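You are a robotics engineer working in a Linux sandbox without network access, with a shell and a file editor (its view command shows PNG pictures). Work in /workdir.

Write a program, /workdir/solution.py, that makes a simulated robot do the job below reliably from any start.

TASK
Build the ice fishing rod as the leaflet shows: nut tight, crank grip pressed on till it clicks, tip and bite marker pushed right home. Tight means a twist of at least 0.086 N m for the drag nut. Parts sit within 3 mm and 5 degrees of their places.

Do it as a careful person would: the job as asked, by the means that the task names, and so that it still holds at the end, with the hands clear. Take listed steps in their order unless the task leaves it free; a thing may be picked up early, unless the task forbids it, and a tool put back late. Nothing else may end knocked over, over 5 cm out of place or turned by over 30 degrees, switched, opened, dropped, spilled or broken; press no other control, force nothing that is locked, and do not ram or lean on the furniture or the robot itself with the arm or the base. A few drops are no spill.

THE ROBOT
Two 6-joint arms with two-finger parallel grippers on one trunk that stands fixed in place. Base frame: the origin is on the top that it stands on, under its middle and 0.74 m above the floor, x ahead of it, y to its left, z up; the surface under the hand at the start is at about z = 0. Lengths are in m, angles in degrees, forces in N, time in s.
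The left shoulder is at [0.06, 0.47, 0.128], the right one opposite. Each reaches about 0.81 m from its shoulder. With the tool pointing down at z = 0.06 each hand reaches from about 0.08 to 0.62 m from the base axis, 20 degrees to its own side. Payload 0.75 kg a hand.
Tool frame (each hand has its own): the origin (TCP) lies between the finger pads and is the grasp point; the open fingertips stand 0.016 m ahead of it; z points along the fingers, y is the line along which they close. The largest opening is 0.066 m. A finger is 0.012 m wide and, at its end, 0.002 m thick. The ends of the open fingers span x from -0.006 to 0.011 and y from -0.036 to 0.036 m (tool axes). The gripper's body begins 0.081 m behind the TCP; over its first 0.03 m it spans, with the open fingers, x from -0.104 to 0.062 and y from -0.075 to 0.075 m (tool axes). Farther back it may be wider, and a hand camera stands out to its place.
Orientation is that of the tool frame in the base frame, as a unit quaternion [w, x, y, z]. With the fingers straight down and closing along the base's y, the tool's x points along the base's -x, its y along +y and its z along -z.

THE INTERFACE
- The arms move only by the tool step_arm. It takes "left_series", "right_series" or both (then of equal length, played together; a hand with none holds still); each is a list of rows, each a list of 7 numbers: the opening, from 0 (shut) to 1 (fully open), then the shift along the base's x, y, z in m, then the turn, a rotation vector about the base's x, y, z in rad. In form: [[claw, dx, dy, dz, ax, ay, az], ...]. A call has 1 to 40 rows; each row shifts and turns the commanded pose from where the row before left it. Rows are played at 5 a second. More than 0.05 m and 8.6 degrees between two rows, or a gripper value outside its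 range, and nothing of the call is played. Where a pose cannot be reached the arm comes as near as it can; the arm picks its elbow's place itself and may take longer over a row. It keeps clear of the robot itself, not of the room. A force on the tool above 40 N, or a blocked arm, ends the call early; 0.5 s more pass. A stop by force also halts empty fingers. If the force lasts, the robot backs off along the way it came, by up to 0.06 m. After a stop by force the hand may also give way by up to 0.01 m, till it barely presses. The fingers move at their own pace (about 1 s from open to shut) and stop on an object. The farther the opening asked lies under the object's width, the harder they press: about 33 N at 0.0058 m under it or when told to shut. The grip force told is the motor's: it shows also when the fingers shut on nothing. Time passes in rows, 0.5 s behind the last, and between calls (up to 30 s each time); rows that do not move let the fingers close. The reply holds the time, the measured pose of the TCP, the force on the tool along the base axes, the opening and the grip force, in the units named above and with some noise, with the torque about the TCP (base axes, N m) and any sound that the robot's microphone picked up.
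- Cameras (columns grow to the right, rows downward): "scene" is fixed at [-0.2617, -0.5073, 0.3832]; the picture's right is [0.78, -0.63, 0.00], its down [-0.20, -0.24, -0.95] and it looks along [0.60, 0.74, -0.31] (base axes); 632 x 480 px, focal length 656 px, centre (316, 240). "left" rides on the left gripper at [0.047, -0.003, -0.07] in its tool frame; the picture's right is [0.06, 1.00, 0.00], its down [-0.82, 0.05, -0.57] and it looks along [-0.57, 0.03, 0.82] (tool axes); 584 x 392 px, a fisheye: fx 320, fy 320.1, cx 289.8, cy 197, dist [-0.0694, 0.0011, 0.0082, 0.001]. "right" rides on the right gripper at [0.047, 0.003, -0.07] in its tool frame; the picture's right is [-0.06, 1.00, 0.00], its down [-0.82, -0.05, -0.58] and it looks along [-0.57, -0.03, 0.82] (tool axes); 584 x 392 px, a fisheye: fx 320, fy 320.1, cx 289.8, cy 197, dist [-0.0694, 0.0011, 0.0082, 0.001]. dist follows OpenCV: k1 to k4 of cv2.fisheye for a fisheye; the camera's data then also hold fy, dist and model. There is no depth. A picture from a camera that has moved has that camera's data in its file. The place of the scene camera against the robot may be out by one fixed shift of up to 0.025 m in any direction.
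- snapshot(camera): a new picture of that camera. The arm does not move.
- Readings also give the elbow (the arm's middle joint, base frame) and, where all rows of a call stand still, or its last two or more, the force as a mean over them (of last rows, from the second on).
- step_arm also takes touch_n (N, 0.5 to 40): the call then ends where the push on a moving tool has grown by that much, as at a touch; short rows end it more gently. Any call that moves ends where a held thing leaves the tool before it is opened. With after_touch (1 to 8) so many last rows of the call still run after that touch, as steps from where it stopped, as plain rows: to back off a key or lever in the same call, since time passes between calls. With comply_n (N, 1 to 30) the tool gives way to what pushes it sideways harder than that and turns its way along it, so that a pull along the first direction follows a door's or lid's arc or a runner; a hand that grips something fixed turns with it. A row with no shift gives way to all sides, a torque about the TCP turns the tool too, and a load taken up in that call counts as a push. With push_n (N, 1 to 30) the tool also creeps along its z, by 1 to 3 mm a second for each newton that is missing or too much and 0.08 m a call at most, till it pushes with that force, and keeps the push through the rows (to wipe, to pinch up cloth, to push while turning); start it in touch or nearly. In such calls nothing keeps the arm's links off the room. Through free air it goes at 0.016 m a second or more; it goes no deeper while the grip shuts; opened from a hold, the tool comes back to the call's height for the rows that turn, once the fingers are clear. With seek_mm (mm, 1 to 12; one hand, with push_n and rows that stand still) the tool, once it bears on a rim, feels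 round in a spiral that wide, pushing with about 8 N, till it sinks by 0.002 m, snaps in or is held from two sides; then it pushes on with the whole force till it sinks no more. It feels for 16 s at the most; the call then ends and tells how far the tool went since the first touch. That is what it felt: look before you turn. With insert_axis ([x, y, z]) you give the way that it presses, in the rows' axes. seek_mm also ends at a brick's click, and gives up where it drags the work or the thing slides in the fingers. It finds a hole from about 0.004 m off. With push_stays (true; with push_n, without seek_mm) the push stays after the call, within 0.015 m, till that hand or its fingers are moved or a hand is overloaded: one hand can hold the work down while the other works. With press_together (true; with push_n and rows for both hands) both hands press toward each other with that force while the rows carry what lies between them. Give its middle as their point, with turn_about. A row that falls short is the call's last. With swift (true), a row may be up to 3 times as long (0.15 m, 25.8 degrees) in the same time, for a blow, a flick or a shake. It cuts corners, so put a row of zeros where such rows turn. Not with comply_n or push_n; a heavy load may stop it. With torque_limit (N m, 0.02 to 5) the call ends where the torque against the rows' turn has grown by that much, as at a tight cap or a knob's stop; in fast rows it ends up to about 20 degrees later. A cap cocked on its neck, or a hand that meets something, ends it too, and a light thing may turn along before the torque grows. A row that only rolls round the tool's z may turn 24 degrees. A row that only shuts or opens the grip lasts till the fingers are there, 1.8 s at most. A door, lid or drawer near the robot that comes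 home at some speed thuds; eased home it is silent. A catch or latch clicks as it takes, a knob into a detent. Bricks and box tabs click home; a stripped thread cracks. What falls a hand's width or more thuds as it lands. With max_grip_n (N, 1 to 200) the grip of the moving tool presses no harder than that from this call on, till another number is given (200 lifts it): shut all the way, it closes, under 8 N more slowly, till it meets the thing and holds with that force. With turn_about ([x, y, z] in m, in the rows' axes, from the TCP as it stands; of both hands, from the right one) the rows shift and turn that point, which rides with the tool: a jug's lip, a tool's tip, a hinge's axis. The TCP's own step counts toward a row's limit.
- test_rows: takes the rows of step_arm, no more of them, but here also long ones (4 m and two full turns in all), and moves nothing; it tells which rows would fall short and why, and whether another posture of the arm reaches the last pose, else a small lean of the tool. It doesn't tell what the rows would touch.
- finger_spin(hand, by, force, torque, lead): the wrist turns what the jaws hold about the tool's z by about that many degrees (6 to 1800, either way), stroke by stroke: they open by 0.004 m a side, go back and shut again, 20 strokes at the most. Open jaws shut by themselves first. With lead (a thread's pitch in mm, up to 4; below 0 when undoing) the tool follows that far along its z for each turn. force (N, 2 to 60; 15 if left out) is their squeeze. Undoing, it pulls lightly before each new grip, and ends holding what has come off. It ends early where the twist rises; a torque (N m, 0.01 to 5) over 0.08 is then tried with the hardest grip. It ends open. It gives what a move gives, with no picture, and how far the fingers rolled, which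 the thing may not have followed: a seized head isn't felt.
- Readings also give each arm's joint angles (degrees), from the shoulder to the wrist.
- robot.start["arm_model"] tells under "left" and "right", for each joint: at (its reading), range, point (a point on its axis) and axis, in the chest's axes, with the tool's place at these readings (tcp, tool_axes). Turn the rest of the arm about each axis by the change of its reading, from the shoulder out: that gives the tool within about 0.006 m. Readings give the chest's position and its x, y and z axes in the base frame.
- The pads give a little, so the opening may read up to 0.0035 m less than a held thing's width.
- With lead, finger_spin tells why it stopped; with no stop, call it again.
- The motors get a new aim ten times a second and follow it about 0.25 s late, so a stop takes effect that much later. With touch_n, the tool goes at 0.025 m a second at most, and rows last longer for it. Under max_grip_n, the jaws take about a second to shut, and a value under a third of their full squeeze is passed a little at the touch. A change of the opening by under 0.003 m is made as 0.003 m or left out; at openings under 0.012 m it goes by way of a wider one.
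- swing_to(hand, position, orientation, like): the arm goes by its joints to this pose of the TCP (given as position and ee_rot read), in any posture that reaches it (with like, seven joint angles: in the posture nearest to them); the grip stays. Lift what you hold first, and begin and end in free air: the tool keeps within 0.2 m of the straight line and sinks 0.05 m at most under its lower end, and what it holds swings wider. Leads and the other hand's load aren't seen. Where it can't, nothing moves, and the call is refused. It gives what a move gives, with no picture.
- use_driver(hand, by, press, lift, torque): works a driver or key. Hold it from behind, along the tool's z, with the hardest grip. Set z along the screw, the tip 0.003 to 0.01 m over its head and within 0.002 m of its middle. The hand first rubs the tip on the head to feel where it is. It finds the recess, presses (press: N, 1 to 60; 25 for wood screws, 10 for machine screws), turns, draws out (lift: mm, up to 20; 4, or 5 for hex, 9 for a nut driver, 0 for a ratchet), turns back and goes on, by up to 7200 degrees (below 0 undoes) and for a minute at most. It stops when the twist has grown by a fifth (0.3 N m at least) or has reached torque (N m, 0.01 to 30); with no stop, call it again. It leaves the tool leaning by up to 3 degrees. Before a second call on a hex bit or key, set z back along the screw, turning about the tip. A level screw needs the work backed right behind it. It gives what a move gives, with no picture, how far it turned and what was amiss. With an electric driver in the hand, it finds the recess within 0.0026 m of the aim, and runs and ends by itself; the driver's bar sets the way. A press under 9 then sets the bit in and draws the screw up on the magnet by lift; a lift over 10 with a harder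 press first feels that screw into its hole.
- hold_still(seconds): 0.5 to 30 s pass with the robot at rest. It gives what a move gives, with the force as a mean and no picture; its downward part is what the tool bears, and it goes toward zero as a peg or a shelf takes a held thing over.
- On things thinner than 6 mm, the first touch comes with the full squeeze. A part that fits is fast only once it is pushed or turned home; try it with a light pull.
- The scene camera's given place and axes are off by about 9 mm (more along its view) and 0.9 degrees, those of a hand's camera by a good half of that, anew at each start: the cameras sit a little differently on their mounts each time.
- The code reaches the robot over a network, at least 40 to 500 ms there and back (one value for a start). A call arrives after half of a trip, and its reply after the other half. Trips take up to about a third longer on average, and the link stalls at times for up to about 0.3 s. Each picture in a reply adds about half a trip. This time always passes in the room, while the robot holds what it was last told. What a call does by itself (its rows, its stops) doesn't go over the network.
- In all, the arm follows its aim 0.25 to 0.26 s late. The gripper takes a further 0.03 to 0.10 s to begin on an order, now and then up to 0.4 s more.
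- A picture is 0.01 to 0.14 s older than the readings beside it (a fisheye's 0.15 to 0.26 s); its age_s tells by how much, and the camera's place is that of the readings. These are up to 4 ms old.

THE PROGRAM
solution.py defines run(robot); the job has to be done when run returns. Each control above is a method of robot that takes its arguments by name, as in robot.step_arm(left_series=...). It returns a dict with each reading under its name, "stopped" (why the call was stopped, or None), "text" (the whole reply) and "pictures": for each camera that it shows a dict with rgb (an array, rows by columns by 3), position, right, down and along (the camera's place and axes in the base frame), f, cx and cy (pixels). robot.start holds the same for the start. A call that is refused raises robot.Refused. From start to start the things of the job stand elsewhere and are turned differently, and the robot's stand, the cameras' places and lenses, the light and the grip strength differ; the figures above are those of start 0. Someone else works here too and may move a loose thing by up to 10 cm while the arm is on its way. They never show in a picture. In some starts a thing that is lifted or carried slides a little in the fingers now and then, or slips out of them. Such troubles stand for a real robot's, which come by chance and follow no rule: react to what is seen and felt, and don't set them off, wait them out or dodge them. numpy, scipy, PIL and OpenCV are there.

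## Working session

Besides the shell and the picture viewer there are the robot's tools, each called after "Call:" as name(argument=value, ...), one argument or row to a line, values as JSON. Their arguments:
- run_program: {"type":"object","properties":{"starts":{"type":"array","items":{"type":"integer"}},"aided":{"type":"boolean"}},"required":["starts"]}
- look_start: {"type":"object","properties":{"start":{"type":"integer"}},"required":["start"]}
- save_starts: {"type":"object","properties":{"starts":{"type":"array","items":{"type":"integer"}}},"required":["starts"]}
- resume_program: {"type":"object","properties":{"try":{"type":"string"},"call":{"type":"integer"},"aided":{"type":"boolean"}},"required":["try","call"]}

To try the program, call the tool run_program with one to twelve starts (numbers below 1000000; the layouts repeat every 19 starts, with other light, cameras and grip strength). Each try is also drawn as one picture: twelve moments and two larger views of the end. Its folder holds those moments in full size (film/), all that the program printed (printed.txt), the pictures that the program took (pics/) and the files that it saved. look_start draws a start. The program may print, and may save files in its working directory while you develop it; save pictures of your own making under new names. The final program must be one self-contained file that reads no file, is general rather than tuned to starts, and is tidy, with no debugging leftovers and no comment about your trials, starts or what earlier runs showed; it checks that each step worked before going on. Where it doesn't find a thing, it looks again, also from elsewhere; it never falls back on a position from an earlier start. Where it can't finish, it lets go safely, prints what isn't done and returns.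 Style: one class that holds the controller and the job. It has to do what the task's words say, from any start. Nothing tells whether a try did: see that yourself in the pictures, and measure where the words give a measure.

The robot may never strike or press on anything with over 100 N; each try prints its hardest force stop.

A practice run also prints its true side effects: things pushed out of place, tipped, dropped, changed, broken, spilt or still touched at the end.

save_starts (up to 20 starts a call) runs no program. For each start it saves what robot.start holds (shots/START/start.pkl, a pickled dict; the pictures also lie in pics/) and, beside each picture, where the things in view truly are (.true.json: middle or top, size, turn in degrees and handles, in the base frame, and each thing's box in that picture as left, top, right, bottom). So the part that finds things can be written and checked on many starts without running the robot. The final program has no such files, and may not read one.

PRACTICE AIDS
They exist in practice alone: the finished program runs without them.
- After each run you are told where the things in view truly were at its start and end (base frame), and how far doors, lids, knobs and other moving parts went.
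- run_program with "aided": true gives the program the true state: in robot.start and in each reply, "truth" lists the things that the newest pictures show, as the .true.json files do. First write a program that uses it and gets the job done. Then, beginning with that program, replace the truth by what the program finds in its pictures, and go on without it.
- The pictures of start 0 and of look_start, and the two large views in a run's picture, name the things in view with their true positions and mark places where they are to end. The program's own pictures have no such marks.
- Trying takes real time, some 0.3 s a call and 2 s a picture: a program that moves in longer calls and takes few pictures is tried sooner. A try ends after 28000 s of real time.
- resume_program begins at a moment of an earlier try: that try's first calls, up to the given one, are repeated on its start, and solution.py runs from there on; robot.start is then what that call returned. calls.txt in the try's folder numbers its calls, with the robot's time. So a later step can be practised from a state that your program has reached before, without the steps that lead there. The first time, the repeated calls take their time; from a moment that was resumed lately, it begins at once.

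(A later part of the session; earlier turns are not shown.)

```bash
cd /workdir; cat src/ctl.py
```

```text
# ---------------------------------------------------------------- the controller and the job

TRAVEL_HEIGHT = 0.1
FINGER_END, PAD_MIDDLE = 16 * MM, 3 * MM
SEATS = {'cork': 8 * MM, 'spool': 11 * MM, 'brass': 24.4 * MM, 'nut': 26.4 * MM}
THREAD_START = 33 * MM
SWEEP = lathe(None, [(60, 40), (105, 80), (125, 112), (400, 112)], sides=24)


class Mishap(Exception):
    """A step went wrong; the message says how."""


class RodBuilder:
    """Builds the rod with both arms, guided by the hands' cameras.

    One Kalman filter holds the errors of the joints' readings and the places of the loose parts. A part's frame is
    relative to its carrier: the table (None), the hand that holds it, or the handle on which it is mounted.
    """

    def __init__(self, robot):
        self.robot, self.parts, self.view = robot, make_parts(), None
        self.handle = self.parts['handle']
        self.left, self.right = self.arms = [self.make_arm(name, 12 * k) for k, name in enumerate(('left', 'right'))]
        for number, part in enumerate(self.parts.values()):
            part.slot = np.arange(6) + 24 + 6 * number
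        self.errors = np.zeros(24)
        self.doubt = np.diag(np.r_[ZERO_SPREAD, SAG_SPREAD, ZERO_SPREAD, SAG_SPREAD, np.ones(6 * len(self.parts))] ** 2)
        self.read(robot.start)
        for arm in self.arms:
            self.rebase(arm, pointing(forward(arm.shoulder, arm.told)[:3, 3], np.pi))

    def make_arm(self, name, slot):
        start = self.robot.start
        shoulder = np.add(start['chest position'], start['arm_model'][name]['point'][1])
        return Record(name=name, shoulder=shoulder, zero=np.arange(6) + slot, sag=np.arange(6) + slot + 6, told=None,
                      grip=OPENING, mount=None, holds=None, carrier=None, parked=False)

    # ------------------------------------------------------------ moving

    def read(self, reply):
        """Take in the readings of a reply."""
        self.reply = reply
        for arm in self.arms:
            rotation = Rotation.from_quat(np.roll(reply[arm.name + '_ee_rot'], -1)).as_matrix()
            told = backward(arm.shoulder, pose(rotation, reply[arm.name + '_position']))
            kept = 1.0 if arm.told is None else np.exp(-np.abs(told - arm.told).max() / (60 * DEG))
            self.errors[arm.sag] *= kept
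            self.doubt[arm.sag] *= kept
            self.doubt[:, arm.sag] *= kept
            self.doubt[arm.sag, arm.sag] += (1 - kept ** 2) * SAG_SPREAD ** 2
            arm.told, arm.width = told, reply[arm.name + '_width']
        self.locate_arms()

    def locate_arms(self):
        for arm in self.arms:
            arm.joints = arm.told + self.errors[arm.zero] + self.errors[arm.sag]
            arm.frame = forward(arm.shoulder, arm.joints)
        if self.view:
            self.view.pose = self.view.arm.frame @ self.view.arm.mount

    def rebase(self, arm, aim=None):
        """Start counting the commanded pose anew, as the robot does after a stop."""
        arm.aim = forward(arm.shoulder, arm.told) if aim is None else aim
        arm.lead = backward(arm.shoulder, arm.aim) - arm.told
        arm.play = np.c_[arm.lead, arm.play[:, 1] if aim is None else np.zeros(6)]
        arm.play_doubt = np.tile(np.diag([0.4 * DEG, 0.1 * DEG]) ** 2, (6, 1, 1))

    def command(self, aims, **options):
        """Play rows through the commanded poses, a list for each arm's name. Tell whether they ran to their end."""
        arms, rows = [arm for arm in self.arms if arm.name in aims], {name: [] for name in aims}
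        for goals in zip(*(aims[arm.name] for arm in arms)):
            steps = np.array([difference(goal, arm.aim, np.zeros(3)) for arm, goal in zip(arms, goals)])
            count = int(np.max(np.linalg.norm(steps.reshape(-1, 2, 3), axis=2) / (0.048, 8.4 * DEG))) + 1
            for arm, goal, step in zip(arms, goals, steps):
                rows[arm.name] += [[float(arm.grip / OPENING), *(step / count).tolist()]] * count
                arm.aim = goal
        self.view = None
        for first in range(0, len(rows[arms[0].name]), 40):
            self.read(self.robot.step_arm(**{name + '_series': rows[name][first:first + 40] for name in rows}, **options))
            if self.reply['stopped'] or 'out of reach' in self.reply['text']:
                for arm in arms:
                    self.rebase(arm)
                return False
        for arm in arms:
            arm.lead = backward(arm.shoulder, arm.aim) - arm.told
        return True

    def follow(self, arm, path, free=True, **options):
        """Go through joint angles, each joint aimed ahead by its friction, which moves through free air also teach."""
        aims, start, last, lead, way = [], arm.told, arm.told, arm.lead, np.zeros(6)
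        for joints in np.array(path) - (arm.joints - arm.told):
            onward = np.sign(joints - last) == np.sign(lead - arm.play[:, 0])
            moving = np.abs(joints - last) > np.where(onward, 0.02 * DEG, LEAST_RETURN)
            way, last = np.where(moving, np.sign(joints - last), way), np.where(moving, joints, last)
            lead = np.where(way != 0, arm.play[:, 0] + way * (friction(joints) + arm.play[:, 1]), lead)
            aims.append(forward(arm.shoulder, joints + lead))
        if not self.command({arm.name: aims}, **options):
            raise Mishap(f"the {arm.name} arm was stopped: {self.reply['stopped'] or 'out of reach'}")
        travel = np.abs(arm.told - start)
        arm.play_doubt += np.diag([0.012 * travel[:3].max() + 0.03 * DEG, 0.002 * travel[:3].max()]) ** 2
        for joint in np.flatnonzero(way * free):
            slope, doubt = np.array([1, way[joint]]), arm.play_doubt[joint]
            gain = doubt @ slope / (slope @ doubt @ slope + (0.07 * DEG + 0.005 * travel[joint]) ** 2)
            arm.play[joint] += gain * (arm.lead[joint] - way[joint] * friction(arm.told)[joint] - slope @ arm.play[joint])
            arm.play_doubt[joint] = doubt - np.outer(gain, slope @ doubt)

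    def move(self, arm, goal, within=None, step=0.02, free=True):
        """Go straight to a tool pose, and creep on till it is reached within that much sideways."""
        arm.parked = False
        self.follow(arm, straight(arm.shoulder, arm.frame, goal, step), free)
        for _ in range(8 if within else 0):
            miss = difference(goal, arm.frame, np.zeros(3))
            askew = np.linalg.norm(miss[3:]) > 0.6 * DEG
            if np.hypot(*miss[:2]) < within and abs(miss[2]) < 2 * within and not askew:
                break
            slopes = jacobian(arm.shoulder, arm.joints, arm.frame[:3, 3])
            nudge = np.linalg.solve(slopes, miss) if askew else np.r_[np.linalg.solve(slopes[:3, :3], miss[:3]), 0, 0, 0]
            self.follow(arm, [arm.joints + nudge], free)

    def advance(self, arm, goal, way, step=2.5 * MM):
        """Creep along a line to a tool pose. Return how much of the way is left where the tool is held up."""
        stalls, left = 0, (goal - arm.frame)[:3, 3] @ way
        while left > 0.6 * MM and stalls < 2:
            self.move(arm, offset(*(-way * max(left - step, -0.5 * MM))) @ goal)
            before, left = left, (goal - arm.frame)[:3, 3] @ way
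            stalls = stalls + 1 if before - left < 0.35 * step else 0
        return left

    def jaws(self, arm, width, force=200):
        arm.grip = float(np.clip(width, 0, OPENING))
        self.command({arm.name: [arm.aim]}, max_grip_n=force)

    def travel(self, arm, goal):
        """Go to a tool pose over the things on the table, turning the hand where it has room."""
        for other in self.arms:
            if other is not arm and not other.parked and not other.holds:
                self.park(other)
        self.fly(arm, goal)

    def park(self, arm):
        self.fly(arm, pointing((0.25, np.sign(arm.shoulder[1]) * 0.42, 0.24), np.pi))
        arm.parked = True

    def fly(self, arm, goal):
        ends = [self.raised(arm, frame) for frame in (arm.frame, goal)]
        between = (ends[0][:3, 3] + ends[1][:3, 3]) / 2
        routes = [[]] + [[pose(end[:3, :3], (x, y, max(between[2], height))) for end in ends]
                         for height in (0.12, 0.2) for x, y in ((0.26, between[1]), (0.3, arm.shoulder[1] * 0.35))]
        shape, pieces, best = self.shape_of(arm), self.obstacles(arm), None
        for route in routes:
            stops = [ends[0], *route, ends[1]]
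            path = [joints for leg in zip(stops, stops[1:]) for joints in straight(arm.shoulder, *leg, 0.04)]
            gap = min(self.room(forward(arm.shoulder, joints), shape, pieces) for joints in path)
            if best is None or gap > best[0] + 2 * MM:
                best = gap, path
            if gap > 2 * MM:
                break
        arm.parked = False
        self.follow(arm, straight(arm.shoulder, arm.frame, ends[0], 0.02) + best[1] + straight(arm.shoulder, ends[1], goal, 0.02))

    def raised(self, arm, frame):
        """The pose at the height for travel, drawn toward the shoulder where it would be out of reach."""
        frame = offset(z=max(TRAVEL_HEIGHT - frame[2, 3], 0)) @ frame
        for _ in range(10):
            if backward(arm.shoulder, frame)[2] < JOINT_LOW[2]:
                frame = offset(*(5 * MM * unit(arm.shoulder - frame[:3, 3]) * (1, 1, 0))) @ frame
        return frame

    # ------------------------------------------------------------ room to move

    def where(self, thing):
        return thing.frame if thing.carrier is None else self.where(thing.carrier) @ thing.frame

    def pieces(self, *left_out):
        """The solids of all known parts but these and what they carry, with their frames."""
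        return [(piece, self.where(part)) for part in self.parts.values() for piece in part.solids
                if part.frame is not None and not any(part is out or part.carrier is out for out in left_out)]

    def fixtures(self):
        """The robot's feet, and the stands on which the washers and the tip were laid out."""
        found = [(POST, np.eye(4))] + [(FOOT, offset(*arm.shoulder[:2])) for arm in self.arms]
        cork, brass, tip = (self.parts[name].home for name in ('cork', 'brass', 'tip'))
        if cork is not None and brass is not None:
            found.append((BOARD, pose(rot_z(heading((brass - cork)[:3, 3])), cork[:3, 3] * (1, 1, 0))))
        if tip is not None:
            found.append((TIP_REST, pose(rot_z(heading(tip[:3, 2])), tip[:3, 3] * (1, 1, 0))))
        return found

    def obstacles(self, arm, *left_out):
        other = self.right if arm is self.left else self.left
        hand = [(piece, other.frame) for piece in hand_shape(other.width).solids] if other.holds else []
        return self.pieces(arm, *left_out) + self.fixtures() + hand

    def shape_of(self, arm, width=None):
        """The points of a hand and of what it holds, with the room that they are to keep."""
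        shape = hand_shape(arm.width if width is None else width)
        if arm.holds:
            shape.points = np.vstack([shape.points, carry(arm.holds.frame, arm.holds.skin)])
            shape.margins = np.r_[shape.margins, np.full(len(arm.holds.skin), MM)]
        return shape

    def room(self, tool, shape, pieces):
        """The room to spare at a tool pose: to things, to the table, and to the leaflet that leans behind the parts."""
        points = carry(tool, shape.points)
        laid_out = [carry(part.home, part.middle)[0] for name, part in self.parts.items()
                    if part.home is not None and name in ('cork', 'brass', 'tip')]
        back = max([carry(tool, (0, 0, FINGER_END))[0], *laid_out]) + 0.035
        behind = np.where(points[:, 2] < 0.28, back + 0.33 * points[:, 2] - points[:, 0], 1)
        gap = min((points[:, 2] - shape.margins + 2 * MM).min(), (behind - shape.margins).min(), 0.03)
        return distance_to(pieces, points, shape.margins, gap) if gap > 0 else gap

    def ease(self, arm, tool, shape, pieces, rise=0.04):
        """What speaks against a tool pose that is approached from above; None where it cannot be taken."""
        joints = backward(arm.shoulder, tool)
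        spare = min(slack(joints), slack(backward(arm.shoulder, offset(z=rise) @ tool)))
        if spare < 0:
            return None
        gap = self.room(tool, shape, pieces)
        if gap < -8 * MM:
            return None
        return max(0, 1 - spare / (20 * DEG)) + 0.1 * abs(joints[5]) + max(0, 1 - gap / (3 * MM)) + 8 * max(0, -gap / (3 * MM))

    # ------------------------------------------------------------ seeing

    def look(self, arm):
        """Take a picture with a hand's camera."""
        self.read(self.robot.hold_still(seconds=0.5))
        picture = self.robot.snapshot(camera=arm.name)['pictures'][arm.name]
        if arm.mount is None:
            arm.mount = self.find_mount(arm, picture)
        self.view = view = make_view(picture, arm.frame @ arm.mount)
        view.arm = arm
        view.free *= finger_mask(view, finger_solids(arm.width), arm.frame)
        return view

    def find_mount(self, arm, picture):
        """Where the camera truly sits on the hand, from the open fingers in its picture."""
        axes = Rotation.from_matrix(np.array([picture[name] for name in ('right', 'down', 'along')]).T).as_matrix()
        given = inverse(forward(arm.shoulder, arm.told)) @ pose(axes, picture['position'])
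        view, fingers = make_view(picture, given), Record(solids=finger_solids(arm.width, 'black'), middle=given[:3, 3])
        fits = [fit(view, fingers, offset(*(along * given[:3, 2])), np.eye(4), firm(7 * MM, 0.4 * DEG, 0.4 * DEG),
                    reaches=(35, 25, 12, 6, 3, 2, 2)) for along in (-0.012, 0, 0.012)]
        return inverse(max(fits, key=lambda found: found.score).frame) @ given

    def link(self, part):
        """How the filter's errors show in a sighting of a part, and how such a sighting scatters."""
        arm, middle = self.view.arm, carry(self.where(part), part.middle)
        slopes, thing = np.zeros((6, len(self.doubt))), part
        while thing is not None and thing is not arm:
            lever = np.eye(6)
            lever[:3, 3:] = np.cross(middle - carry(self.where(thing), thing.middle), np.eye(3))
            axes = np.eye(3) if thing.carrier is None else self.where(thing.carrier)[:3, :3]
            slopes[:, thing.slot] = lever @ np.kron(np.eye(2), axes)
            thing = thing.carrier
        if thing is None:
            slopes[:, arm.zero] = slopes[:, arm.sag] = -jacobian(arm.shoulder, arm.joints, middle)
        sight = middle - self.view.pose[:3, 3]
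        distance = np.linalg.norm(sight)
        depth = distance * (0.002 + 0.1 * MM / np.sqrt(part.area / np.pi) + 0.02 * distance)
        return slopes, np.linalg.inv(firm(0.002 * distance, 0.8 * DEG, 0.8 * DEG, unit(sight), depth))

    def learn(self, part, found):
        """Correct the filter by a fit; a part that is far from where it was expected is taken to have moved."""
        for anew in (part.frame is None, True):
            if anew and part.carrier is None:
                self.set_down(part, found.frame, 0.05, 1.0)
            elif anew:
                self.attach(part, part.carrier, found.frame, (6, 6, 6), (10, 10, 10))
            slopes, scatter = self.link(part)
            spread = slopes @ self.doubt @ slopes.T + scatter
            weigh = np.linalg.inv(np.eye(6) + found.information @ spread)
            pull = weigh @ (found.information @ difference(found.frame, self.where(part), part.middle) + found.pull)
            found.surprise = pull @ spread @ pull
            if anew or found.surprise < 25:
                break
        step = self.doubt @ slopes.T @ pull
        self.doubt -= self.doubt @ slopes.T @ weigh @ found.information @ slopes @ self.doubt
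        self.doubt = (self.doubt + self.doubt.T) / 2
        self.errors += step[:24]
        for other in self.parts.values():
            if other.frame is not None:
                other.frame = change(other.frame, step[other.slot], carry(other.frame, other.middle))
                other.home = other.home if other.touched else other.frame
        self.locate_arms()

    def attach(self, part, carrier, frame, shifts, turns):
        """Take a part to be on a carrier at that frame, within shifts (mm) and turns (degrees) in the carrier's axes."""
        part.carrier, part.frame = carrier, frame if carrier is None else inverse(self.where(carrier)) @ frame
        self.doubt[part.slot] = 0
        self.doubt[:, part.slot] = 0
        self.doubt[part.slot, part.slot] = np.r_[np.multiply(shifts, MM), np.multiply(turns, DEG)] ** 2

    def set_down(self, part, frame, shift, spin):
        """Take a part to rest level about there, not known better than by that shift and spin."""
        levels = part.levels if part.touched else part.levels[:part.laid_out]
        frame = resting(part, np.r_[carry(frame, part.middle)[:2], levels.mean()], yaw_of(part, frame))
        self.attach(part, None, frame, (shift / MM, shift / MM, 0.4 + 0.7 * np.ptp(levels) / MM), (part.tilt, part.tilt, spin / DEG))

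    def loosen(self, part, shifts, turns):
        """Allow for a part's having been nudged."""
        self.doubt[part.slot, part.slot] += np.r_[np.multiply(shifts, MM), np.multiply(turns, DEG)] ** 2

    def track(self, part):
        """Find a part near where it is expected in the last picture. Tell whether it was there."""
        view, expected = self.view, self.where(part)
        others = [entry for entry in self.pieces() if not any(entry[0] is own for own in part.solids)]
        slopes, scatter = self.link(part)
        spread = slopes @ self.doubt @ slopes.T + scatter + np.diag([1.5 * MM] * 3 + [1 * DEG] * 3) ** 2
        distance = np.linalg.norm(carry(expected, part.middle) - view.pose[:3, 3])
        span = np.clip(3 * np.sqrt(spread[0, 0] + spread[1, 1]) / distance * view.focal[0], 12, 45)
        found = fit(view, part, slide(view, part, expected, span, others), expected, np.linalg.inv(2 * spread), others, REACHES)
        if found.score < 0.75:
            wider = fit(view, part, slide(view, part, expected, span + 25, others), expected, np.linalg.inv(30 * spread), others,
                        (14, *REACHES))
            found = wider if wider.score > found.score + 0.08 else found
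        if found.score < (0.5 if part.carrier is None else 0.4) or found.seen < 0.25:
            return False
        self.learn(part, found)
        return True

    def search(self, part):
        """Find a loose part anywhere in the last picture. Tell whether it was found."""
        fits = [fit_resting(self.view, part, guess, 12) for guess in blob_guesses(self.view, part)]
        fits = [found for found in fits if found.merit > part.least and not self.taken(part, found.frame)]
        if fits:
            part.frame = None
            self.learn(part, max(fits, key=lambda found: found.merit))
        return bool(fits)

    def taken(self, part, frame):
        """Whether a place cannot be this part's: off the work area, or inside another part."""
        middle = carry(frame, part.middle)
        inside = distance_to(self.pieces(part), middle[None]) < 0
        return inside or not (-0.05 < middle[0] < 0.65 and abs(middle[1]) < 0.62)

    def survey(self, wanted):
        """Look over the table from above till these parts are found."""
        for x, y, lean in SURVEY_POSES:
            arm = self.left if y > 0 else self.right
            self.travel(arm, pointing((x, y, 0.22), np.pi, lean * DEG))
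            self.look(arm)
            for part in self.parts.values():
                if part.carrier is None and not (part.frame is not None and self.track(part)):
                    self.search(part)
            if all(part.frame is not None for part in wanted):
                return
        raise Mishap('not found: ' + ', '.join(part.title for part in wanted if part.frame is None))

    def find(self, arm, part):
        """Look at a part that is expected below the hand; else look for it from higher up, then from elsewhere."""
        self.look(arm)
        if self.track(part) or self.search(part):
            return
        self.travel(arm, self.raised(arm, offset(z=0.22 - arm.frame[2, 3]) @ arm.frame))
        self.look(arm)
        if not self.search(part):
            part.frame = None
            self.survey([part])
```

```bash
cd /workdir; cat src/job.py src/wrap.py exp/e1.py exp/e3.py
```

```text
    # ------------------------------------------------------------ picking up

    def grasps(self, part):
        """Tool poses that would grip a loose part, each with what speaks against it, the plainest first."""
        found, frame = [], part.frame
        if part is self.handle:
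            spot, depth, yaws, sides = (-41 * MM, 0, 12 * MM), FINGER_END, yaw_of(part, frame) + np.array([0, np.pi]), [0]
        elif part.lying:
            spot, depth, yaws = part.grip_spot, part.grip_depth, [yaw_of(part, frame)]
            sides = [0, 10, -10, 20, -20, 30, -30]
        else:
            spot, depth, yaws, sides = part.grip_spot, part.grip_depth, np.arange(0, 360, 15) * DEG, [0]
        for yaw in yaws:
            for lean in (0, 8, -8, 16, -16, 24, -24) if part is not self.parts['nut'] else (0,):
                for side in sides:
                    tool = pointing(carry(frame, spot), yaw, lean * DEG, side * DEG) @ offset(-part.grip_aside, 0, -depth)
                    found.append((abs(lean) / 12 + abs(side) / 25, tool))
        return sorted(found, key=lambda entry: entry[0])

    def plan_grasp(self, part, arms, grasps, suits=lambda arm, hold: 0):
        """The best arm and tool pose among the grasps; suits tells what speaks against a hold, or None."""
        best, shape = None, hand_shape(min(part.width + 14 * MM, OPENING))
        for arm in arms:
            pieces = self.obstacles(arm, part)
            for cost, tool in grasps:
                if best and cost > best[0]:
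                    break
                strain = self.ease(arm, tool, shape, pieces)
                if strain is not None:
                    cost += strain + 0.15 * np.linalg.norm(turn_vector(tool[:3, :3] @ arm.frame[:3, :3].T)) + 0.3 * arm.parked
                    later = suits(arm, inverse(tool) @ part.frame) if not best or cost < best[0] else None
                    if later is not None and (not best or cost + later < best[0]):
                        best = cost + later, arm, tool
        if best is None:
            raise Mishap(f'no grasp for the {part.title} is within reach')
        return best[1:]

    def approach(self, part, plan):
        """Bring open fingers round a part, by a plan that gives an arm and a tool pose. Return the arm."""
        if part.frame is None:
            self.survey([part])
        for _ in range(6):
            arm, tool = plan()
            self.travel(arm, self.raised(arm, tool @ offset(z=-0.05)))
            hold = inverse(tool) @ part.frame
            self.find(arm, part)
            if self.view.arm is not arm or np.linalg.norm(difference(part.frame, tool @ hold, part.middle)[:3]) > 0.025:
                continue
            again, tool = plan()
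            if again is not arm:
                continue
            hold = inverse(tool) @ part.frame
            arm.grip = min(part.width + 14 * MM, OPENING)
            (self.move if tool[:3, 0] @ arm.frame[:3, 0] > 0.8 else self.travel)(arm, tool @ offset(z=-0.035))
            self.look(arm)
            if not self.track(part) or np.linalg.norm(difference(part.frame, tool @ hold, part.middle)[:3]) > 0.015:
                continue
            self.move(arm, part.frame @ inverse(hold) @ offset(z=-part.grip_above), within=MM)
            self.look(arm)
            self.track(part)
            self.move(arm, part.frame @ inverse(hold), within=0.6 * MM, step=0.006)
            return arm
        raise Mishap(f'the {part.title} did not stay where it was seen')

    def grip(self, arm, part, force=200):
        self.jaws(arm, 0, force)
        part.touched = True
        if abs(arm.width - part.width + 2 * MM) > 4 * MM:
            raise Mishap(f'the fingers did not close on the {part.title}')
        arm.holds = part
        self.attach(part, arm, self.where(part), (1, 0.4, 1), (1.5, 3, 2))
        part.frame[1, 3] -= carry(part.frame, part.grip_spot)[1]

    def pick(self, part, plan):
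        """Pick a loose part up and see how it lies in the hand. Return the arm."""
        arm = self.approach(part, plan)
        self.grip(arm, part)
        self.move(arm, offset(z=0.03) @ arm.frame, step=0.008)
        self.look(arm)
        if not self.track(part):
            raise Mishap(f'the {part.title} is not seen in the hand')
        return arm

    def let_go(self, arm, room=8 * MM, rise=0.03):
        """Open the fingers and draw them back."""
        self.jaws(arm, arm.width + room)
        arm.holds = None
        self.move(arm, arm.frame @ offset(z=-rise), step=0.01)

    # ------------------------------------------------------------ the handle's place

    def work_places(self):
        """Frames for the handle where both hands reach the spindle and the whole rod has room, the best first."""
        handle, fixtures = self.handle, self.fixtures()
        lane = np.array([(x, y, 0.014) for x in np.arange(0.09, 0.34, 0.01) for y in (-0.012, 0.012)])
        things = self.pieces(handle) + fixtures
        found = []
        for x in np.arange(0.15, 0.31, 0.015):
            for y in np.arange(-0.06, 0.1, 0.02):
                for yaw in range(-110, -69, 10):
                    frame = pose(rot_z(yaw * DEG), (x, y, 0))
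                    gap = min(distance_to(things, carry(frame, handle.skin[::3])), distance_to(fixtures, carry(frame, lane)))
                    found.append((np.hypot(x - 0.22, y - 0.02) / 0.05 + abs(yaw + 90) / 25 + (1 - gap / 0.04) * 8, gap, frame))
        return [frame for _, gap, frame in sorted(found, key=lambda entry: entry[0]) if gap > 0.008]

    def lay_out_handle(self):
        handle = self.handle
        places = self.work_places()
        if not places:
            raise Mishap('there is no room for the rod')
        shape = hand_shape(handle.width + 8 * MM)

        def suits(arm, hold):
            return self.ease(arm, places[0] @ inverse(hold), shape, self.obstacles(arm, handle))

        arm = self.pick(handle, lambda: self.plan_grasp(handle, self.arms, self.grasps(handle), suits))
        tool = places[0] @ inverse(handle.frame)
        self.travel(arm, offset(z=0.03) @ tool)
        self.move(arm, offset(z=-MM) @ tool, step=0.006, free=False)
        self.set_down(handle, self.where(handle), 4 * MM, 4 * DEG)
        self.let_go(arm, rise=0.05)
        self.find(arm, handle)

    # ------------------------------------------------------------ parts that go on the spindle

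    def plan_spin(self, arm, hold, target, width, spins, worth=lambda frame: 0):
        """The best turn about its own axis for a held part to reach a target: the cost and the tool pose, or None."""
        shape, pieces, best = hand_shape(width), self.obstacles(arm, arm.holds), None
        for spin in spins:
            frame = target @ pose(rot_z(spin))
            tool = frame @ inverse(hold)
            strain = self.ease(arm, tool, shape, pieces) if tool[2, 2] < -0.5 else None
            if strain is not None and (best is None or strain + worth(frame) < best[0]):
                best = strain + worth(frame), tool
        return best

    def tool_for(self, arm, target):
        """The tool pose that brings the held part's end and axis to the target, with the least turn."""
        held = self.where(arm.holds)
        return pose(swing(held[:3, 2], target[:3, 2]) @ held[:3, :3], target[:3, 3]) @ inverse(arm.holds.frame)

    def line_up(self, arm, target, within):
        """Bring the held part to a frame on the handle, by sight of both."""
        for _ in range(4):
            self.look(arm)
            if not self.track(arm.holds):
                raise Mishap(f'the {arm.holds.title} is not seen in the hand')
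            if not self.track(self.handle):
                raise Mishap('the handle is not where it was')
            goal = self.tool_for(arm, self.handle.frame @ target)
            miss = np.linalg.norm(difference(goal, arm.frame, arm.holds.frame[:3, 3])[:3])
            self.move(arm, goal, within, step=0.01)
            if miss < 3 * MM:
                return

    def over_spindle(self, name):
        """Fetch a part and hold it just over the spindle. Return the arm."""
        part, handle, spins = self.parts[name], self.handle, np.arange(0, 360, 15) * DEG
        seat, width = offset(z=SEATS[name]), part.width + 6 * MM

        def suits(arm, hold):
            best = self.plan_spin(arm, hold, handle.frame @ seat, width, spins[::2])
            return best and best[0]

        arm = self.pick(part, lambda: self.plan_grasp(part, self.arms, self.grasps(part), suits))
        _, tool = self.plan_spin(arm, part.frame, handle.frame @ seat, width, spins)
        self.travel(arm, offset(z=SPINDLE_TOP + 0.02 - SEATS[name]) @ tool)
        self.loosen(handle, (2, 2, 0), (0, 0, 2))
        self.line_up(arm, offset(z=SPINDLE_TOP + 4 * MM), 0.4 * MM)
        return arm

    def height_of(self, part):
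        return (inverse(self.handle.frame) @ self.where(part))[2, 3]

    def shake(self, arm, way, size):
        """Rub to and fro across the way in, keeping the push."""
        across = unit(np.cross(way, arm.frame[:3, 3] - arm.shoulder))
        for side in (across, np.cross(way, across)):
            middle = arm.frame
            path = [backward(arm.shoulder, offset(*(side * size * share)) @ middle) for share in (0.5, 1, 0.5, 0, -0.5, -1, -0.5, 0)]
            self.follow(arm, path, free=False)

    def slip_on(self, name):
        """Put a washer or the spool on the spindle."""
        part, handle = self.parts[name], self.handle
        arm = self.over_spindle(name)
        proud = max(FINGER_END - part.frame[2, 3], 0)
        goal = self.tool_for(arm, handle.frame @ offset(z=SEATS[name] + proud + 0.5 * MM))
        for k in range(4):
            left = self.advance(arm, goal, -UP)
            print('   lower', name, 'left', round(left / MM, 1), 'at', ((inverse(handle.frame) @ self.where(part))[:3, 3] / MM).round(1), self.reply[arm.name + '_force'])
            if left < 2 * MM:
                break
            self.shake(arm, -UP, (2 + 0.5 * k) * MM)
        self.attach(part, handle, handle.frame @ offset(z=SEATS[name]) @ pose(rot_z(yaw_of(part, inverse(handle.frame) @ self.where(part)))), (1, 1, 2), (2, 2, 2))
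        self.let_go(arm, 6 * MM, 0.02)
        self.loosen(handle, (2, 2, 0), (0, 0, 2))
        self.find(arm, handle)
        self.track(part)

    # ------------------------------------------------------------ the nut

    def hold_handle(self):
        """Take the cork in the left hand, leaning away from the spindle so that the right hand has room."""
        handle, arm = self.handle, self.left
        shape, best = hand_shape(44 * MM), None
        pieces = self.obstacles(arm, handle) + [(SWEEP, handle.frame)]
        for turned in (0, np.pi):
            for lean in range(0, 50, 5):
                tool = handle.frame @ pointing((-128 * MM, 0, 13.6 * MM), turned, -lean * DEG * np.cos(turned))
                tool = tool @ offset(-PAD_MIDDLE, 0, -11 * MM)
                strain = self.ease(arm, tool, shape, pieces)
                print('    hold', turned, lean, strain, backward(arm.shoulder, tool) / DEG)
                if strain is not None and (best is None or strain + lean / 90 < best[0]):
                    best = strain + lean / 90, inverse(handle.frame) @ tool
        if best is None:
            raise Mishap('the handle cannot be held')
        arm.grip = 46 * MM
        self.travel(arm, offset(z=0.045) @ handle.frame @ best[1])
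        self.find(arm, handle)
        self.move(arm, offset(z=0.02) @ handle.frame @ best[1], within=MM)
        self.move(arm, handle.frame @ best[1], within=0.7 * MM, step=0.006)
        self.jaws(arm, 0)
        if abs(arm.width - 26 * MM) > 4 * MM:
            raise Mishap('the fingers did not close on the cork')
        arm.holds = handle
        self.loosen(handle, (1.5, 1.5, 0.3), (0.3, 0.3, 2))

    def set_on_nut(self):
        nut, handle = self.parts['nut'], self.handle
        arm = self.over_spindle('nut')
        left = self.advance(arm, self.tool_for(arm, handle.frame @ offset(z=THREAD_START)), -UP)
        print('   nut left', left / MM)
        self.attach(nut, handle, handle.frame @ offset(z=THREAD_START), (0.5, 0.5, 1), (1, 1, 1))
        self.let_go(arm, 8 * MM, 0.02)
        self.loosen(handle, (2, 2, 0), (0, 0, 2))
        self.find(arm, handle)
        self.track(nut)


# ======== dev wrapper
import pickle, os, sys, time, traceback
_log=open('log.txt','w'); _print=print
def print(*a,**k):
    k.pop('file',None); _print(*a,file=_log,**k); _log.flush()
np.set_printoptions(suppress=True, linewidth=220, precision=1)
TRUTH={'handle':'rod handle','cork':'cork washer','spool':'red line spool','brass':'brass washer','nut':'drag nut','crank':'crank grip','tip':'yellow rod tip','marker':'bite marker'}
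def truth_frame(name,t):
    c=np.array(t['centre']); R=rot_z(t['yaw']*DEG); z0=t['foot_top_z'][0]
    if name=='handle': return pose(R,(c+R@[0.033,0,0])*[1,1,0])
    if name=='tip': return pose(R@rot_y(np.pi/2),c-R@[0.1,0,0])
    if name=='marker': return pose(R@rot_y(np.pi/2),c-R@[0.029,0,0])
    if name=='crank': R=R@rot_y(-t['tilt']*DEG); return pose(R,c-R@[0,0,0.0125])
    return pose(R,[c[0],c[1],z0])
class Spy:
    def __init__(s, robot): s.r=robot; s.start=robot.start; s.Refused=robot.Refused; s.n=0; s.truth={}; s.pic=None; s.npic=0
    def __getattr__(s, name):
        f=getattr(s.r,name)
        def g(**k):
            s.n+=1; r=f(**k)
            t=r.get('truth') or []
            if isinstance(t,dict): t=t.get('things',[])
            if name=='snapshot': s.pic=list(r['pictures'].values())[0]; s.npic+=1; s.truth={}
            for x in t: s.truth[x['name']]=x
            extra=[l for l in r['text'].split('\n') if l.strip() and not l.startswith(('t:','left_','right_','chest','left joints','right joints'))]
            if name!='snapshot' and (extra or r['stopped']): print(f'  [{s.n}] {name} !!',r['stopped'],extra)
            return r
        return g
_fit=fit; LAST=[]
def fit(*a,**k):
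    r=_fit(*a,**k); LAST.append(r); return r
class Dev(RodBuilder):
    def key(s,part): return [k for k,p in s.parts.items() if p is part][0]
    def note(s,kind,part,ok):
        k=s.key(part); r=max(LAST,key=lambda r:getattr(r,'merit',r.score)) if LAST else None
        t=s.robot.truth.get(TRUTH[k]); e=''
        if t is not None and part.frame is not None:
            d=difference(s.where(part),truth_frame(k,t),part.middle); e=f'err {d[:3]/MM}'+(f' yaw {d[5]/DEG:.1f}' if k in('handle','tip','marker') else '')
        if r is not None and hasattr(r,'marks'): s.marks.append((k,r.marks.pixels,r.support))
        if ok or kind!='search' and r is not None and r.seen>0.2:
            h=f' in hand {carry(part.frame,part.grip_spot)/MM} axis {part.frame[:3,2]/DEG}' if any(part.carrier is a for a in s.arms) else f' on handle {part.frame[:3,3]/MM} axis {part.frame[:3,2]/DEG}' if part.carrier is not None else ''
            if t is not None and part.carrier is s.handle: h+=f' TRUE z {t["foot_top_z"]} tilt {t["tilt"]}'
            print(f'  [{s.robot.n}] p{s.robot.npic} {kind} {k} {"ok" if ok else "FAIL"} {getattr(r,"merit",r.score):.2f}/{r.seen:.2f} s{getattr(r,"surprise",0):.0f} {e}{h}')
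    def flush(s):
        if getattr(s,'shot',None): s.shot['marks']=s.marks; pickle.dump(s.shot,open('p%03d.pkl'%s.shot['n'],'wb'))
        s.shot=None; s.marks=[]
    def look(s,arm):
        s.flush(); v=super().look(arm)
        s.shot=dict(n=s.robot.npic,call=s.robot.n,pic=s.robot.pic,arm=arm.name,tool=arm.frame,mount=arm.mount,width=arm.width,truth=dict(s.robot.truth),told=arm.told,
                    frames={k:s.where(p) for k,p in s.parts.items() if p.frame is not None},holds=arm.holds and s.key(arm.holds)); return v
    def track(s,part,*a,**k): LAST.clear(); ok=super().track(part,*a,**k); s.note('track',part,ok); return ok
    def search(s,part,*a,**k): LAST.clear(); ok=super().search(part,*a,**k); s.note('search',part,ok); return ok
    def jaws(s,arm,*a,**k): super().jaws(arm,*a,**k); print(f'  [{s.robot.n}] jaws {arm.name} {arm.grip/MM:.0f} -> {arm.width/MM:.1f} force {s.reply[arm.name+"_gripper_force"]}')
    def grip(s,arm,part,*a,**k):
        print('    before grip',s.key(part),carry(inverse(arm.frame)@s.where(part),part.grip_spot)/MM); return super().grip(arm,part,*a,**k)
    def tell(s,*names):
        for k in names:
            t=s.robot.truth.get(TRUTH[k]); print('    TRUE',k,t and (t['centre'],t['foot_top_z'],'yaw',t['yaw'],'tilt',t['tilt']))
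    def checkpoint(s,tag):
        s.flush(); d={k:v for k,v in vars(s).items() if k not in('robot','view','reply')}
        pickle.dump(d,open(f'state_{tag}.pkl','wb')); print(f'== checkpoint {tag} call {s.robot.n} t {s.reply["t"]} zero L {s.errors[:6]/DEG} R {s.errors[12:18]/DEG}')
    @classmethod
    def resume(cls,robot,folder,tag):
        s=cls.__new__(cls); vars(s).update(pickle.load(open(f'/workdir/runs/{folder}/state_{tag}.pkl','rb'))); s.robot=Spy(robot); s.view=None
        fresh=make_parts()
        for k,p in s.parts.items():
            for a,v in vars(fresh[k]).items():
                if a not in('frame','carrier','home','touched') or not hasattr(p,a): setattr(p,a,v)
        s.read(s.robot.hold_still(seconds=0.5)); return s
def guarded(s,f):
    try: f(s)
    except Exception as e: print(traceback.format_exc()); _print('EXC',repr(e)[:200])
    s.flush(); print('calls',s.robot.n,'pictures',s.robot.npic,'t',s.reply['t'],'cpu',round(time.process_time()))
def job(s):
    s.survey(list(s.parts.values())); s.checkpoint('survey')
    s.lay_out_handle(); s.checkpoint('handle')
    for n in ('cork','spool','brass'):
        s.slip_on(n); s.checkpoint(n)
    a=s.over_spindle('nut'); s.checkpoint('overnut')
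def run(robot): guarded(Dev(Spy(robot)),job)
def job(s):
    a=s.left; nut=s.parts['nut']; h=s.handle
    s.advance(a,s.tool_for(a,h.frame@offset(z=THREAD_START)),-UP)
    s.attach(nut,h,h.frame@offset(z=THREAD_START),(0.5,0.5,1),(1,1,1)); s.let_go(a,8*MM,0.02); s.loosen(h,(2,2,0),(0,0,2)); s.find(a,h); s.track(nut)
    s.hold_handle(); s.checkpoint('held')
    a=s.right; a.grip=40*MM
    def at(roll,z):
        p=carry(s.where(nut),(0,0,z)); t=pointing(p,0)@offset(z=-FINGER_END); q=backward(a.shoulder,t); q[5]=roll; return forward(a.shoulder,q)
    s.travel(a,offset(z=0.05)@at(-130*DEG,8*MM)); s.look(a); s.track(h); s.track(nut)
    s.move(a,offset(z=0.012)@at(-130*DEG,8*MM),within=MM); s.look(a); s.track(h); s.track(nut)
    for k in range(6):
        s.move(a,offset(z=0.003)@at(-130*DEG,8*MM)); s.move(a,at(-130*DEG,8*MM),within=0.6*MM); s.jaws(a,0,15)
        z0=a.frame[2,3]
        for part in range(4):
            s.follow(a,[a.joints+np.r_[0,0,0,0,0,8*DEG*(i+1)] for i in range(8)],free=False)
            print('   roll',a.joints[5]/DEG,'tq',np.array(s.reply['right_torque'])*100,'f',s.reply['right_force'],'pos',a.frame[:3,3]/MM,'w',a.width/MM,'L tq',np.array(s.reply['left_torque'])*100)
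        s.jaws(a,34*MM); s.move(a,offset(z=0.008)@at(-130*DEG,8*MM)); s.loosen(h,(1,1,0),(0,0,1)); s.loosen(nut,(0,0,1),(0,0,0))
        s.look(a); s.track(h); s.track(nut); s.tell('nut','handle','spool','brass')
    s.checkpoint('spun')
def run(robot): guarded(Dev.resume(robot,'011_start5','overnut'),job)
```

View /workdir/start0/pics/000_scene.png

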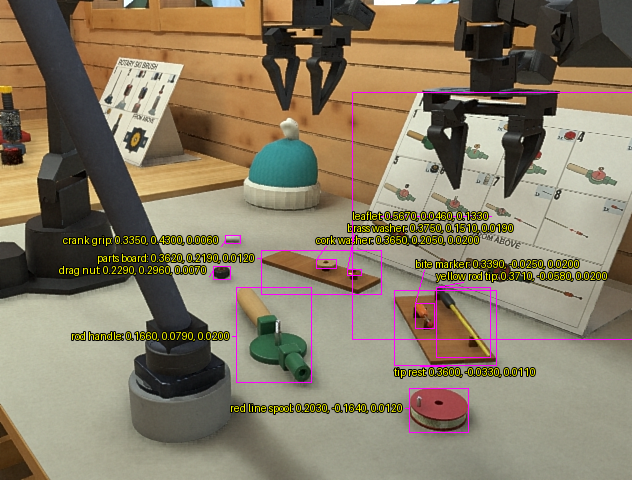

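```bash
cd /workdir; cat sh.py; ls runs/013_start5 | head -30; cat runs/013_start5/log.txt | cut -c1-220 | head -90; head -5 runs/013_start5/calls.txt; wc -l runs/013_start5/calls.txt; cat shots/0/pics/000_scene.true.json 2>/dev/null | head -c 3000
```

```text
# sh.py run n1 n2 ... [-b x0,y0,x1,y1] [-r raw] : montage of dev pictures with marks
from dev import *
args=sys.argv[1:]; run=args.pop(0); box=None; raw=False; size=440; cols=4
if '-b' in args: i=args.index('-b'); box=np.array(eval(args[i+1]),float).reshape(2,2); del args[i:i+2]
if '-s' in args: i=args.index('-s'); size=int(args[i+1]); del args[i:i+2]
if '-c' in args: i=args.index('-c'); cols=int(args[i+1]); del args[i:i+2]
if '-r' in args: args.remove('-r'); raw=True
from types import SimpleNamespace as R
ims=[]
for n in args:
    rr=run
    if ':' in n: rr,n=n.split(':'); rr=glob.glob('runs/'+run[:3]+'_start'+rr)[0][5:]
    s=pickle.load(open(f'runs/{rr}/p{int(n):03d}.pkl','rb'))
    res=[] if raw else [R(marks=R(pixels=p),support=w) for k,p,w in s['marks']]
    ims.append(overlay(s['pic'],res,size,f"{rr[9:]} p{n} {s['arm']} {s['holds'] or ''}",box=box if box is not None else [[130,10],[450,330]],pad=0))
tiles(ims,'/tmp/a.png',min(cols,len(ims)))
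calls.txt
film
film.png
log.txt
p001.pkl
p002.pkl
p003.pkl
p004.pkl
p005.pkl
p006.pkl
p007.pkl
p008.pkl
p009.pkl
p010.pkl
pics
printed.txt
solution.py
state_held.pkl
state_spun.pkl
  [6] jaws left 32 -> 31.8 force 0.1
  [9] p1 track handle ok 0.86/0.53 s0 err [-6.5 -3.6  0. ] yaw -0.7
  [9] p1 track nut ok 0.75/1.00 s1 err [-6.5 -3.5 -0.1] on handle [-0.   0.1 32.9] axis [ 0.2 -0.7 57.3] TRUE z [0.033, 0.047] tilt 0
    hold 0 0 None [ -58.    15.2  116.5   -0.1   48.1 -149.2]
    hold 0 5 None [ -56.1   12.9  119.8   -4.    42.9 -144.6]
    hold 0 10 None [ -54.1   10.9  123.1   -9.4   37.9 -138.4]
    hold 0 15 None [ -51.8    9.2  126.4  -16.6   33.2 -130.1]
    hold 0 20 None [ -49.4    8.   129.5  -26.5   29.2 -118.9]
    hold 0 25 8.155583521530344 [ -46.7    7.2  132.5  -39.7   26.4 -104.3]
    hold 0 30 0.5799404477012245 [-43.9   7.1 135.3 -55.5  25.4 -86.7]
    hold 0 35 0.48626295328732194 [-41.    7.7 138.  -71.7  26.7 -68.3]
    hold 0 40 0.2875021121840991 [-37.9   9.  140.4 -85.6  30.1 -51.9]
    hold 0 45 6.8754610761523445 [-34.9  11.1 142.4 -96.2  35.2 -38.5]
    hold 3.141592653589793 0 None [-58.5  16.  115.4  -0.1  48.4  30.2]
    hold 3.141592653589793 5 None [-56.7  13.6 118.7  -4.   43.3  34.7]
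    hold 3.141592653589793 10 None [-54.7  11.5 122.1  -9.1  38.3  40.7]
    hold 3.141592653589793 15 None [-52.6   9.7 125.3 -16.1  33.6  48.7]
    hold 3.141592653589793 20 None [-50.2   8.3 128.5 -25.7  29.6  59.5]
    hold 3.141592653589793 25 None [-47.6   7.4 131.5 -38.5  26.7  73.6]
    hold 3.141592653589793 30 None [-44.8   7.1 134.4 -53.9  25.5  90.8]
    hold 3.141592653589793 35 None [-41.9   7.4 137.1 -70.1  26.5 108.9]
    hold 3.141592653589793 40 None [-38.9   8.5 139.6 -84.2  29.7 125.4]
    hold 3.141592653589793 45 2.981253671843433 [-35.9  10.3 141.8 -95.1  34.6 139.1]
  [12] p2 track handle ok 0.91/0.69 s1 err [-6.6 -4.3  0. ] yaw -0.7
  [19] jaws left 0 -> 25.9 force 33.3
== checkpoint held call 19 t 267.7 zero L [ 0.3  0.1 -0.4 -1.9  1.9  1.4] R [0. 0. 0. 0. 0. 0.]
  [22] p3 track handle ok 0.81/0.96 s3 err [-5.2 -2.7  0. ] yaw -0.9
  [22] p3 track nut ok 0.83/1.00 s1 err [-4.5 -2.7 -0.2] on handle [-0.   0.2 32.8] axis [-0.1 -0.6 57.3] TRUE z [0.033, 0.047] tilt 0
  [26] p4 track handle ok 0.75/0.79 s2 err [-4.3 -2.1  0. ] yaw -0.8
  [26] p4 track nut ok 0.79/1.00 s1 err [-4.  -2.5 -0. ] on handle [ 0.   0.1 33. ] axis [-0.4 -0.6 57.3] TRUE z [0.033, 0.047] tilt 0
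  [32] jaws right 0 -> 23.8 force 15.6
   roll -66.3622806193033 tq [ 15. -16.   2.] f [-2.8, -3.4, 0.0] pos [225.5  82.   59.9] w 23.8 L tq [ 15. -12.  -1.]
   roll -2.416388735629367 tq [-18.  21.   5.] f [10.3, 30.4, 1.6] pos [226.   82.2  59.9] w 23.8 L tq [ 12.   3. -10.]
   roll 61.50398803719794 tq [32. -7.  3.] f [-1.8, -7.0, -1.7] pos [227.2  81.1  59.8] w 23.4 L tq [ 12. -15.  -9.]
   roll 125.71937695414547 tq [-33.  19.   3.] f [3.3, 6.1, 1.0] pos [227.2  81.3  68.5] w 23.8 L tq [  4. -14.   3.]
  [37] jaws right 34 -> 33.6 force 0.1
  [40] p5 track handle ok 0.75/0.73 s9 err [-1.3 -1.3  0. ] yaw -0.2
  [40] p5 track nut ok 0.69/1.00 s0 err [-0.4  0.2 -5.1] on handle [-0.1  0.  32.9] axis [-0.6 -0.2 57.3] TRUE z [0.038, 0.053] tilt 3
    TRUE nut ([0.23, 0.084, 0.045], [0.038, 0.053], 'yaw', 24.0, 'tilt', 3)
    TRUE handle ([0.228, 0.116, 0.025], [-0.001, 0.051], 'yaw', -88.0, 'tilt', 3)
    TRUE spool ([0.23, 0.084, 0.029], [0.016, 0.043], 'yaw', 95.0, 'tilt', 3)
    TRUE brass ([0.23, 0.084, 0.032], [0.03, 0.034], 'yaw', -122.0, 'tilt', 3)
  [43] jaws right 0 -> 24.1 force 13.1
   roll -65.98062549212958 tq [ 18. -21.   5.] f [-6.9, -20.8, 0.0] pos [229.4  83.3  53.6] w 24.099999999999998 L tq [  5. -16.  -4.]
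   roll -2.27375583433196 tq [-24.  20.   7.] f [6.3, 22.2, 6.7] pos [229.3  83.3  54. ] w 24.099999999999998 L tq [-10.  -6.  -7.]
   roll 61.403428919414914 tq [-19.  11.   4.] f [6.0, 21.2, 6.5] pos [229.2  83.2  54.1] w 24.099999999999998 L tq [-5. -8. -4.]
   roll 125.24814957949243 tq [24. -8.  3.] f [-9.7, -27.8, 0.0] pos [229.6  83.2  57.1] w 24.099999999999998 L tq [-14.  -9.  -2.]
  [48] jaws right 34 -> 33.9 force 0.1
  [51] p6 track handle ok 0.77/0.79 s0 err [-0.9  0.5  0. ] yaw 0.7
  [51] p6 track nut ok 0.75/1.00 s1 err [-0.6 -0.2 -0.9] on handle [-0.   0.1 32.1] axis [-0.7 -0.2 57.3] TRUE z [0.033, 0.047] tilt 1
    TRUE nut ([0.23, 0.084, 0.04], [0.033, 0.047], 'yaw', 133.0, 'tilt', 1)
    TRUE handle ([0.229, 0.116, 0.021], [-0.001, 0.043], 'yaw', -88.0, 'tilt', 1)
    TRUE spool ([0.23, 0.084, 0.025], [0.012, 0.038], 'yaw', 101.0, 'tilt', 1)
    TRUE brass ([0.229, 0.084, 0.028], [0.026, 0.029], 'yaw', -116.0, 'tilt', 1)
  [55] jaws right 0 -> 0.0 force 15.8
   roll -66.14914309301689 tq [-27.  16.   3.] f [8.6, 28.5, 3.4] pos [230.1  83.3  61.1] w 0.0 L tq [ 2.  2. -3.]
   roll -2.3542388675265196 tq [12.  3.  2.] f [4.2, 12.5, -2.6] pos [231.1  82.   61.1] w 0.0 L tq [ 1. -4. -6.]
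   roll 61.700100341691304 tq [30.  1.  2.] f [-0.8, -1.3, -3.6] pos [231.9  82.9  61.8] w 0.0 L tq [-10.   0.  -9.]
   roll 125.64382867370091 tq [-17.  15.   6.] f [9.7, 27.7, 2.4] pos [231.2  82.1  62.3] w 0.0 L tq [ -3.   1. -10.]
  [60] jaws right 34 -> 33.9 force 0.0
  [63] p7 track handle ok 0.77/0.78 s2 err [-0.6  0.2  0. ] yaw 0.7
  [63] p7 track nut ok 0.77/1.00 s1 err [-0.5  0.2 -0. ] on handle [-0.1  0.1 32. ] axis [-0.6 -0.4 57.3] TRUE z [0.032, 0.046] tilt 0
    TRUE nut ([0.23, 0.083, 0.039], [0.032, 0.046], 'yaw', 120.0, 'tilt', 0)
    TRUE handle ([0.229, 0.116, 0.02], [0.0, 0.041], 'yaw', -88.0, 'tilt', 0)
    TRUE spool ([0.23, 0.084, 0.023], [0.011, 0.036], 'yaw', 101.0, 'tilt', 0)
    TRUE brass ([0.229, 0.083, 0.026], [0.025, 0.027], 'yaw', -116.0, 'tilt', 0)
  [74] jaws right 0 -> 23.4 force 12.5
   roll -66.32517642400617 tq [  4. -11.  -1.] f [1.4, -1.7, 9.6] pos [231.3  82.4  54.1] w 23.4 L tq [-21.  10.  -1.]
   roll -2.309284279943611 tq [-56.   0.   7.] f [7.1, 16.3, 12.5] pos [231.6  83.1  52.9] w 23.8 L tq [-21.  22.  -6.]
   roll 61.9100023353814 tq [-52.  -3.   3.] f [6.2, 17.7, 12.8] pos [231.1  83.9  52.7] w 23.4 L tq [-23.   6.  -4.]
   roll 126.1759684860565 tq [-28.  17.   2.] f [2.1, 1.4, 4.6] pos [231.3  84.7  52.4] w 23.4 L tq [-17.   5.  -3.]
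  [79] jaws right 34 -> 33.6 force 0.1
  [82] p8 track handle ok 0.79/0.87 s2 err [-2.4 -0.7  0. ] yaw 0.2
  [82] p8 track nut ok 0.75/1.00 s0 err [-1.4 -0.1  0.2] on handle [-0.1  0.1 31.2] axis [-0.7 -0.4 57.3] TRUE z [0.031, 0.045] tilt 1
    TRUE nut ([0.232, 0.084, 0.038], [0.031, 0.045], 'yaw', -105.0, 'tilt', 1)
    TRUE handle ([0.231, 0.117, 0.021], [-0.001, 0.042], 'yaw', -87.0, 'tilt', 1)
    TRUE spool ([0.232, 0.084, 0.024], [0.011, 0.036], 'yaw', 102.0, 'tilt', 1)
    TRUE brass ([0.232, 0.084, 0.026], [0.025, 0.027], 'yaw', -115.0, 'tilt', 1)
  [93] jaws right 0 -> 24.1 force 12.6
   roll -65.98490637755192 tq [  2. -11.   5.] f [1.0, 5.5, 7.0] pos [231.5  83.7  47.5] w 24.099999999999998 L tq [-23.  11.   3.]
   roll -2.010519657092562 tq [5. 1. 5.] f [2.6, 12.8, 7.1] pos [231.6  83.3  47.3] w 24.099999999999998 L tq [-15.  -3.   2.]
   roll 61.89886262258921 tq [23. -2.  3.] f [-4.6, -9.3, 1.5] pos [231.9  83.6  47. ] w 24.099999999999998 L tq [-34.  -2.   1.]
   roll 125.89574262269646 tq [ 29. -21.   2.] f [-9.8, -25.6, -0.1] pos [231.5  83.7  47. ] w 24.099999999999998 L tq [-2. -3.  8.]
  [98] jaws right 34 -> 33.9 force 0.1
  [101] p9 track handle ok 0.78/0.86 s1 err [-0.6 -0.4  0. ] yaw 0.6
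  [101] p9 track nut ok 0.73/1.00 s0 err [-0.8 -0.2  1. ] on handle [-0.1  0.1 31. ] axis [-0.7 -0.5 57.3] TRUE z [0.03, 0.045] tilt 0
    TRUE nut ([0.232, 0.084, 0.038], [0.03, 0.045], 'yaw', -2.0, 'tilt', 0)
    TRUE handle ([0.23, 0.117, 0.02], [0.0, 0.041], 'yaw', -87.0, 'tilt', 0)
    TRUE spool ([0.231, 0.084, 0.024], [0.011, 0.036], 'yaw', 140.0, 'tilt', 0)
    TRUE brass ([0.231, 0.083, 0.026], [0.025, 0.027], 'yaw', -77.0, 'tilt', 0)
1 1.9 s step_arm
2 4.6 s step_arm
3 5.7 s hold_still
4 5.9 s snapshot
5 8.1 s step_arm
357 runs/013_start5/calls.txt
{"time_s": 0.0, "things": [{"name": "rod handle", "centre": [0.166, 0.079, 0.02], "size": [0.234, 0.07, 0.04], "yaw": -108.0, "tilt": 0, "foot_top_z": [0.0, 0.041], "box": [236, 287, 311, 382]}, {"name": "cork washer", "centre": [0.365, 0.205, 0.02], "size": [0.032, 0.032, 0.003], "yaw": -79.0, "tilt": 0, "foot_top_z": [0.018, 0.021], "box": [316, 259, 336, 268]}, {"name": "red line spool", "centre": [0.203, -0.164, 0.012], "size": [0.058, 0.058, 0.024], "yaw": 157.0, "tilt": 0, "foot_top_z": [0.0, 0.025], "box": [409, 388, 468, 432]}, {"name": "brass washer", "centre": [0.375, 0.151, 0.019], "size": [0.022, 0.022, 0.002], "yaw": -79.0, "tilt": 0, "foot_top_z": [0.018, 0.02], "box": [347, 269, 361, 275]}, {"name": "yellow rod tip", "centre": [0.371, -0.058, 0.02], "size": [0.2, 0.014, 0.014], "yaw": -123.0, "tilt": 9, "foot_top_z": [0.012, 0.028], "box": [436, 287, 490, 357]}, {"name": "bite marker", "centre": [0.339, -0.025, 0.02], "size": [0.058, 0.011, 0.011], "yaw": -123.0, "tilt": 0, "foot_top_z": [0.015, 0.026], "box": [415, 303, 434, 328]}, {"name": "drag nut", "centre": [0.229, 0.296, 0.007], "size": [0.025, 0.025, 0.014], "yaw": -95.0, "tilt": 0, "foot_top_z": [0.0, 0.014], "box": [213, 266, 230, 279]}, {"name":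 "crank grip", "centre": [0.335, 0.43, 0.006], "size": [0.013, 0.013, 0.025], "yaw": 140.0, "tilt": 89, "foot_top_z": [0.0, 0.013], "box": [225, 235, 240, 243]}, {"name": "tip rest", "centre": [0.36, -0.033, 0.011], "size": [0.19, 0.08, 0.021], "yaw": -123.0, "tilt": 0, "foot_top_z": [0.0, 0.021], "box": [394, 290, 496, 365]}, {"name": "parts board", "centre": [0.362, 0.219, 0.012], "size": [0.2, 0.06, 0.024], "yaw": -79.0, "tilt": 0, "foot_top_z": [0.0, 0.024], "box": [261, 250, 381, 294]}, {"name": "leaflet", "centre": [0.567, 0.046, 0.133], "size": [0.42, 0.193, 0.265], "yaw": -88.0, "tilt": 0, "foot_top_z": [0.0, 0.265], "box": [352, 92, 632, 339]}]}
```

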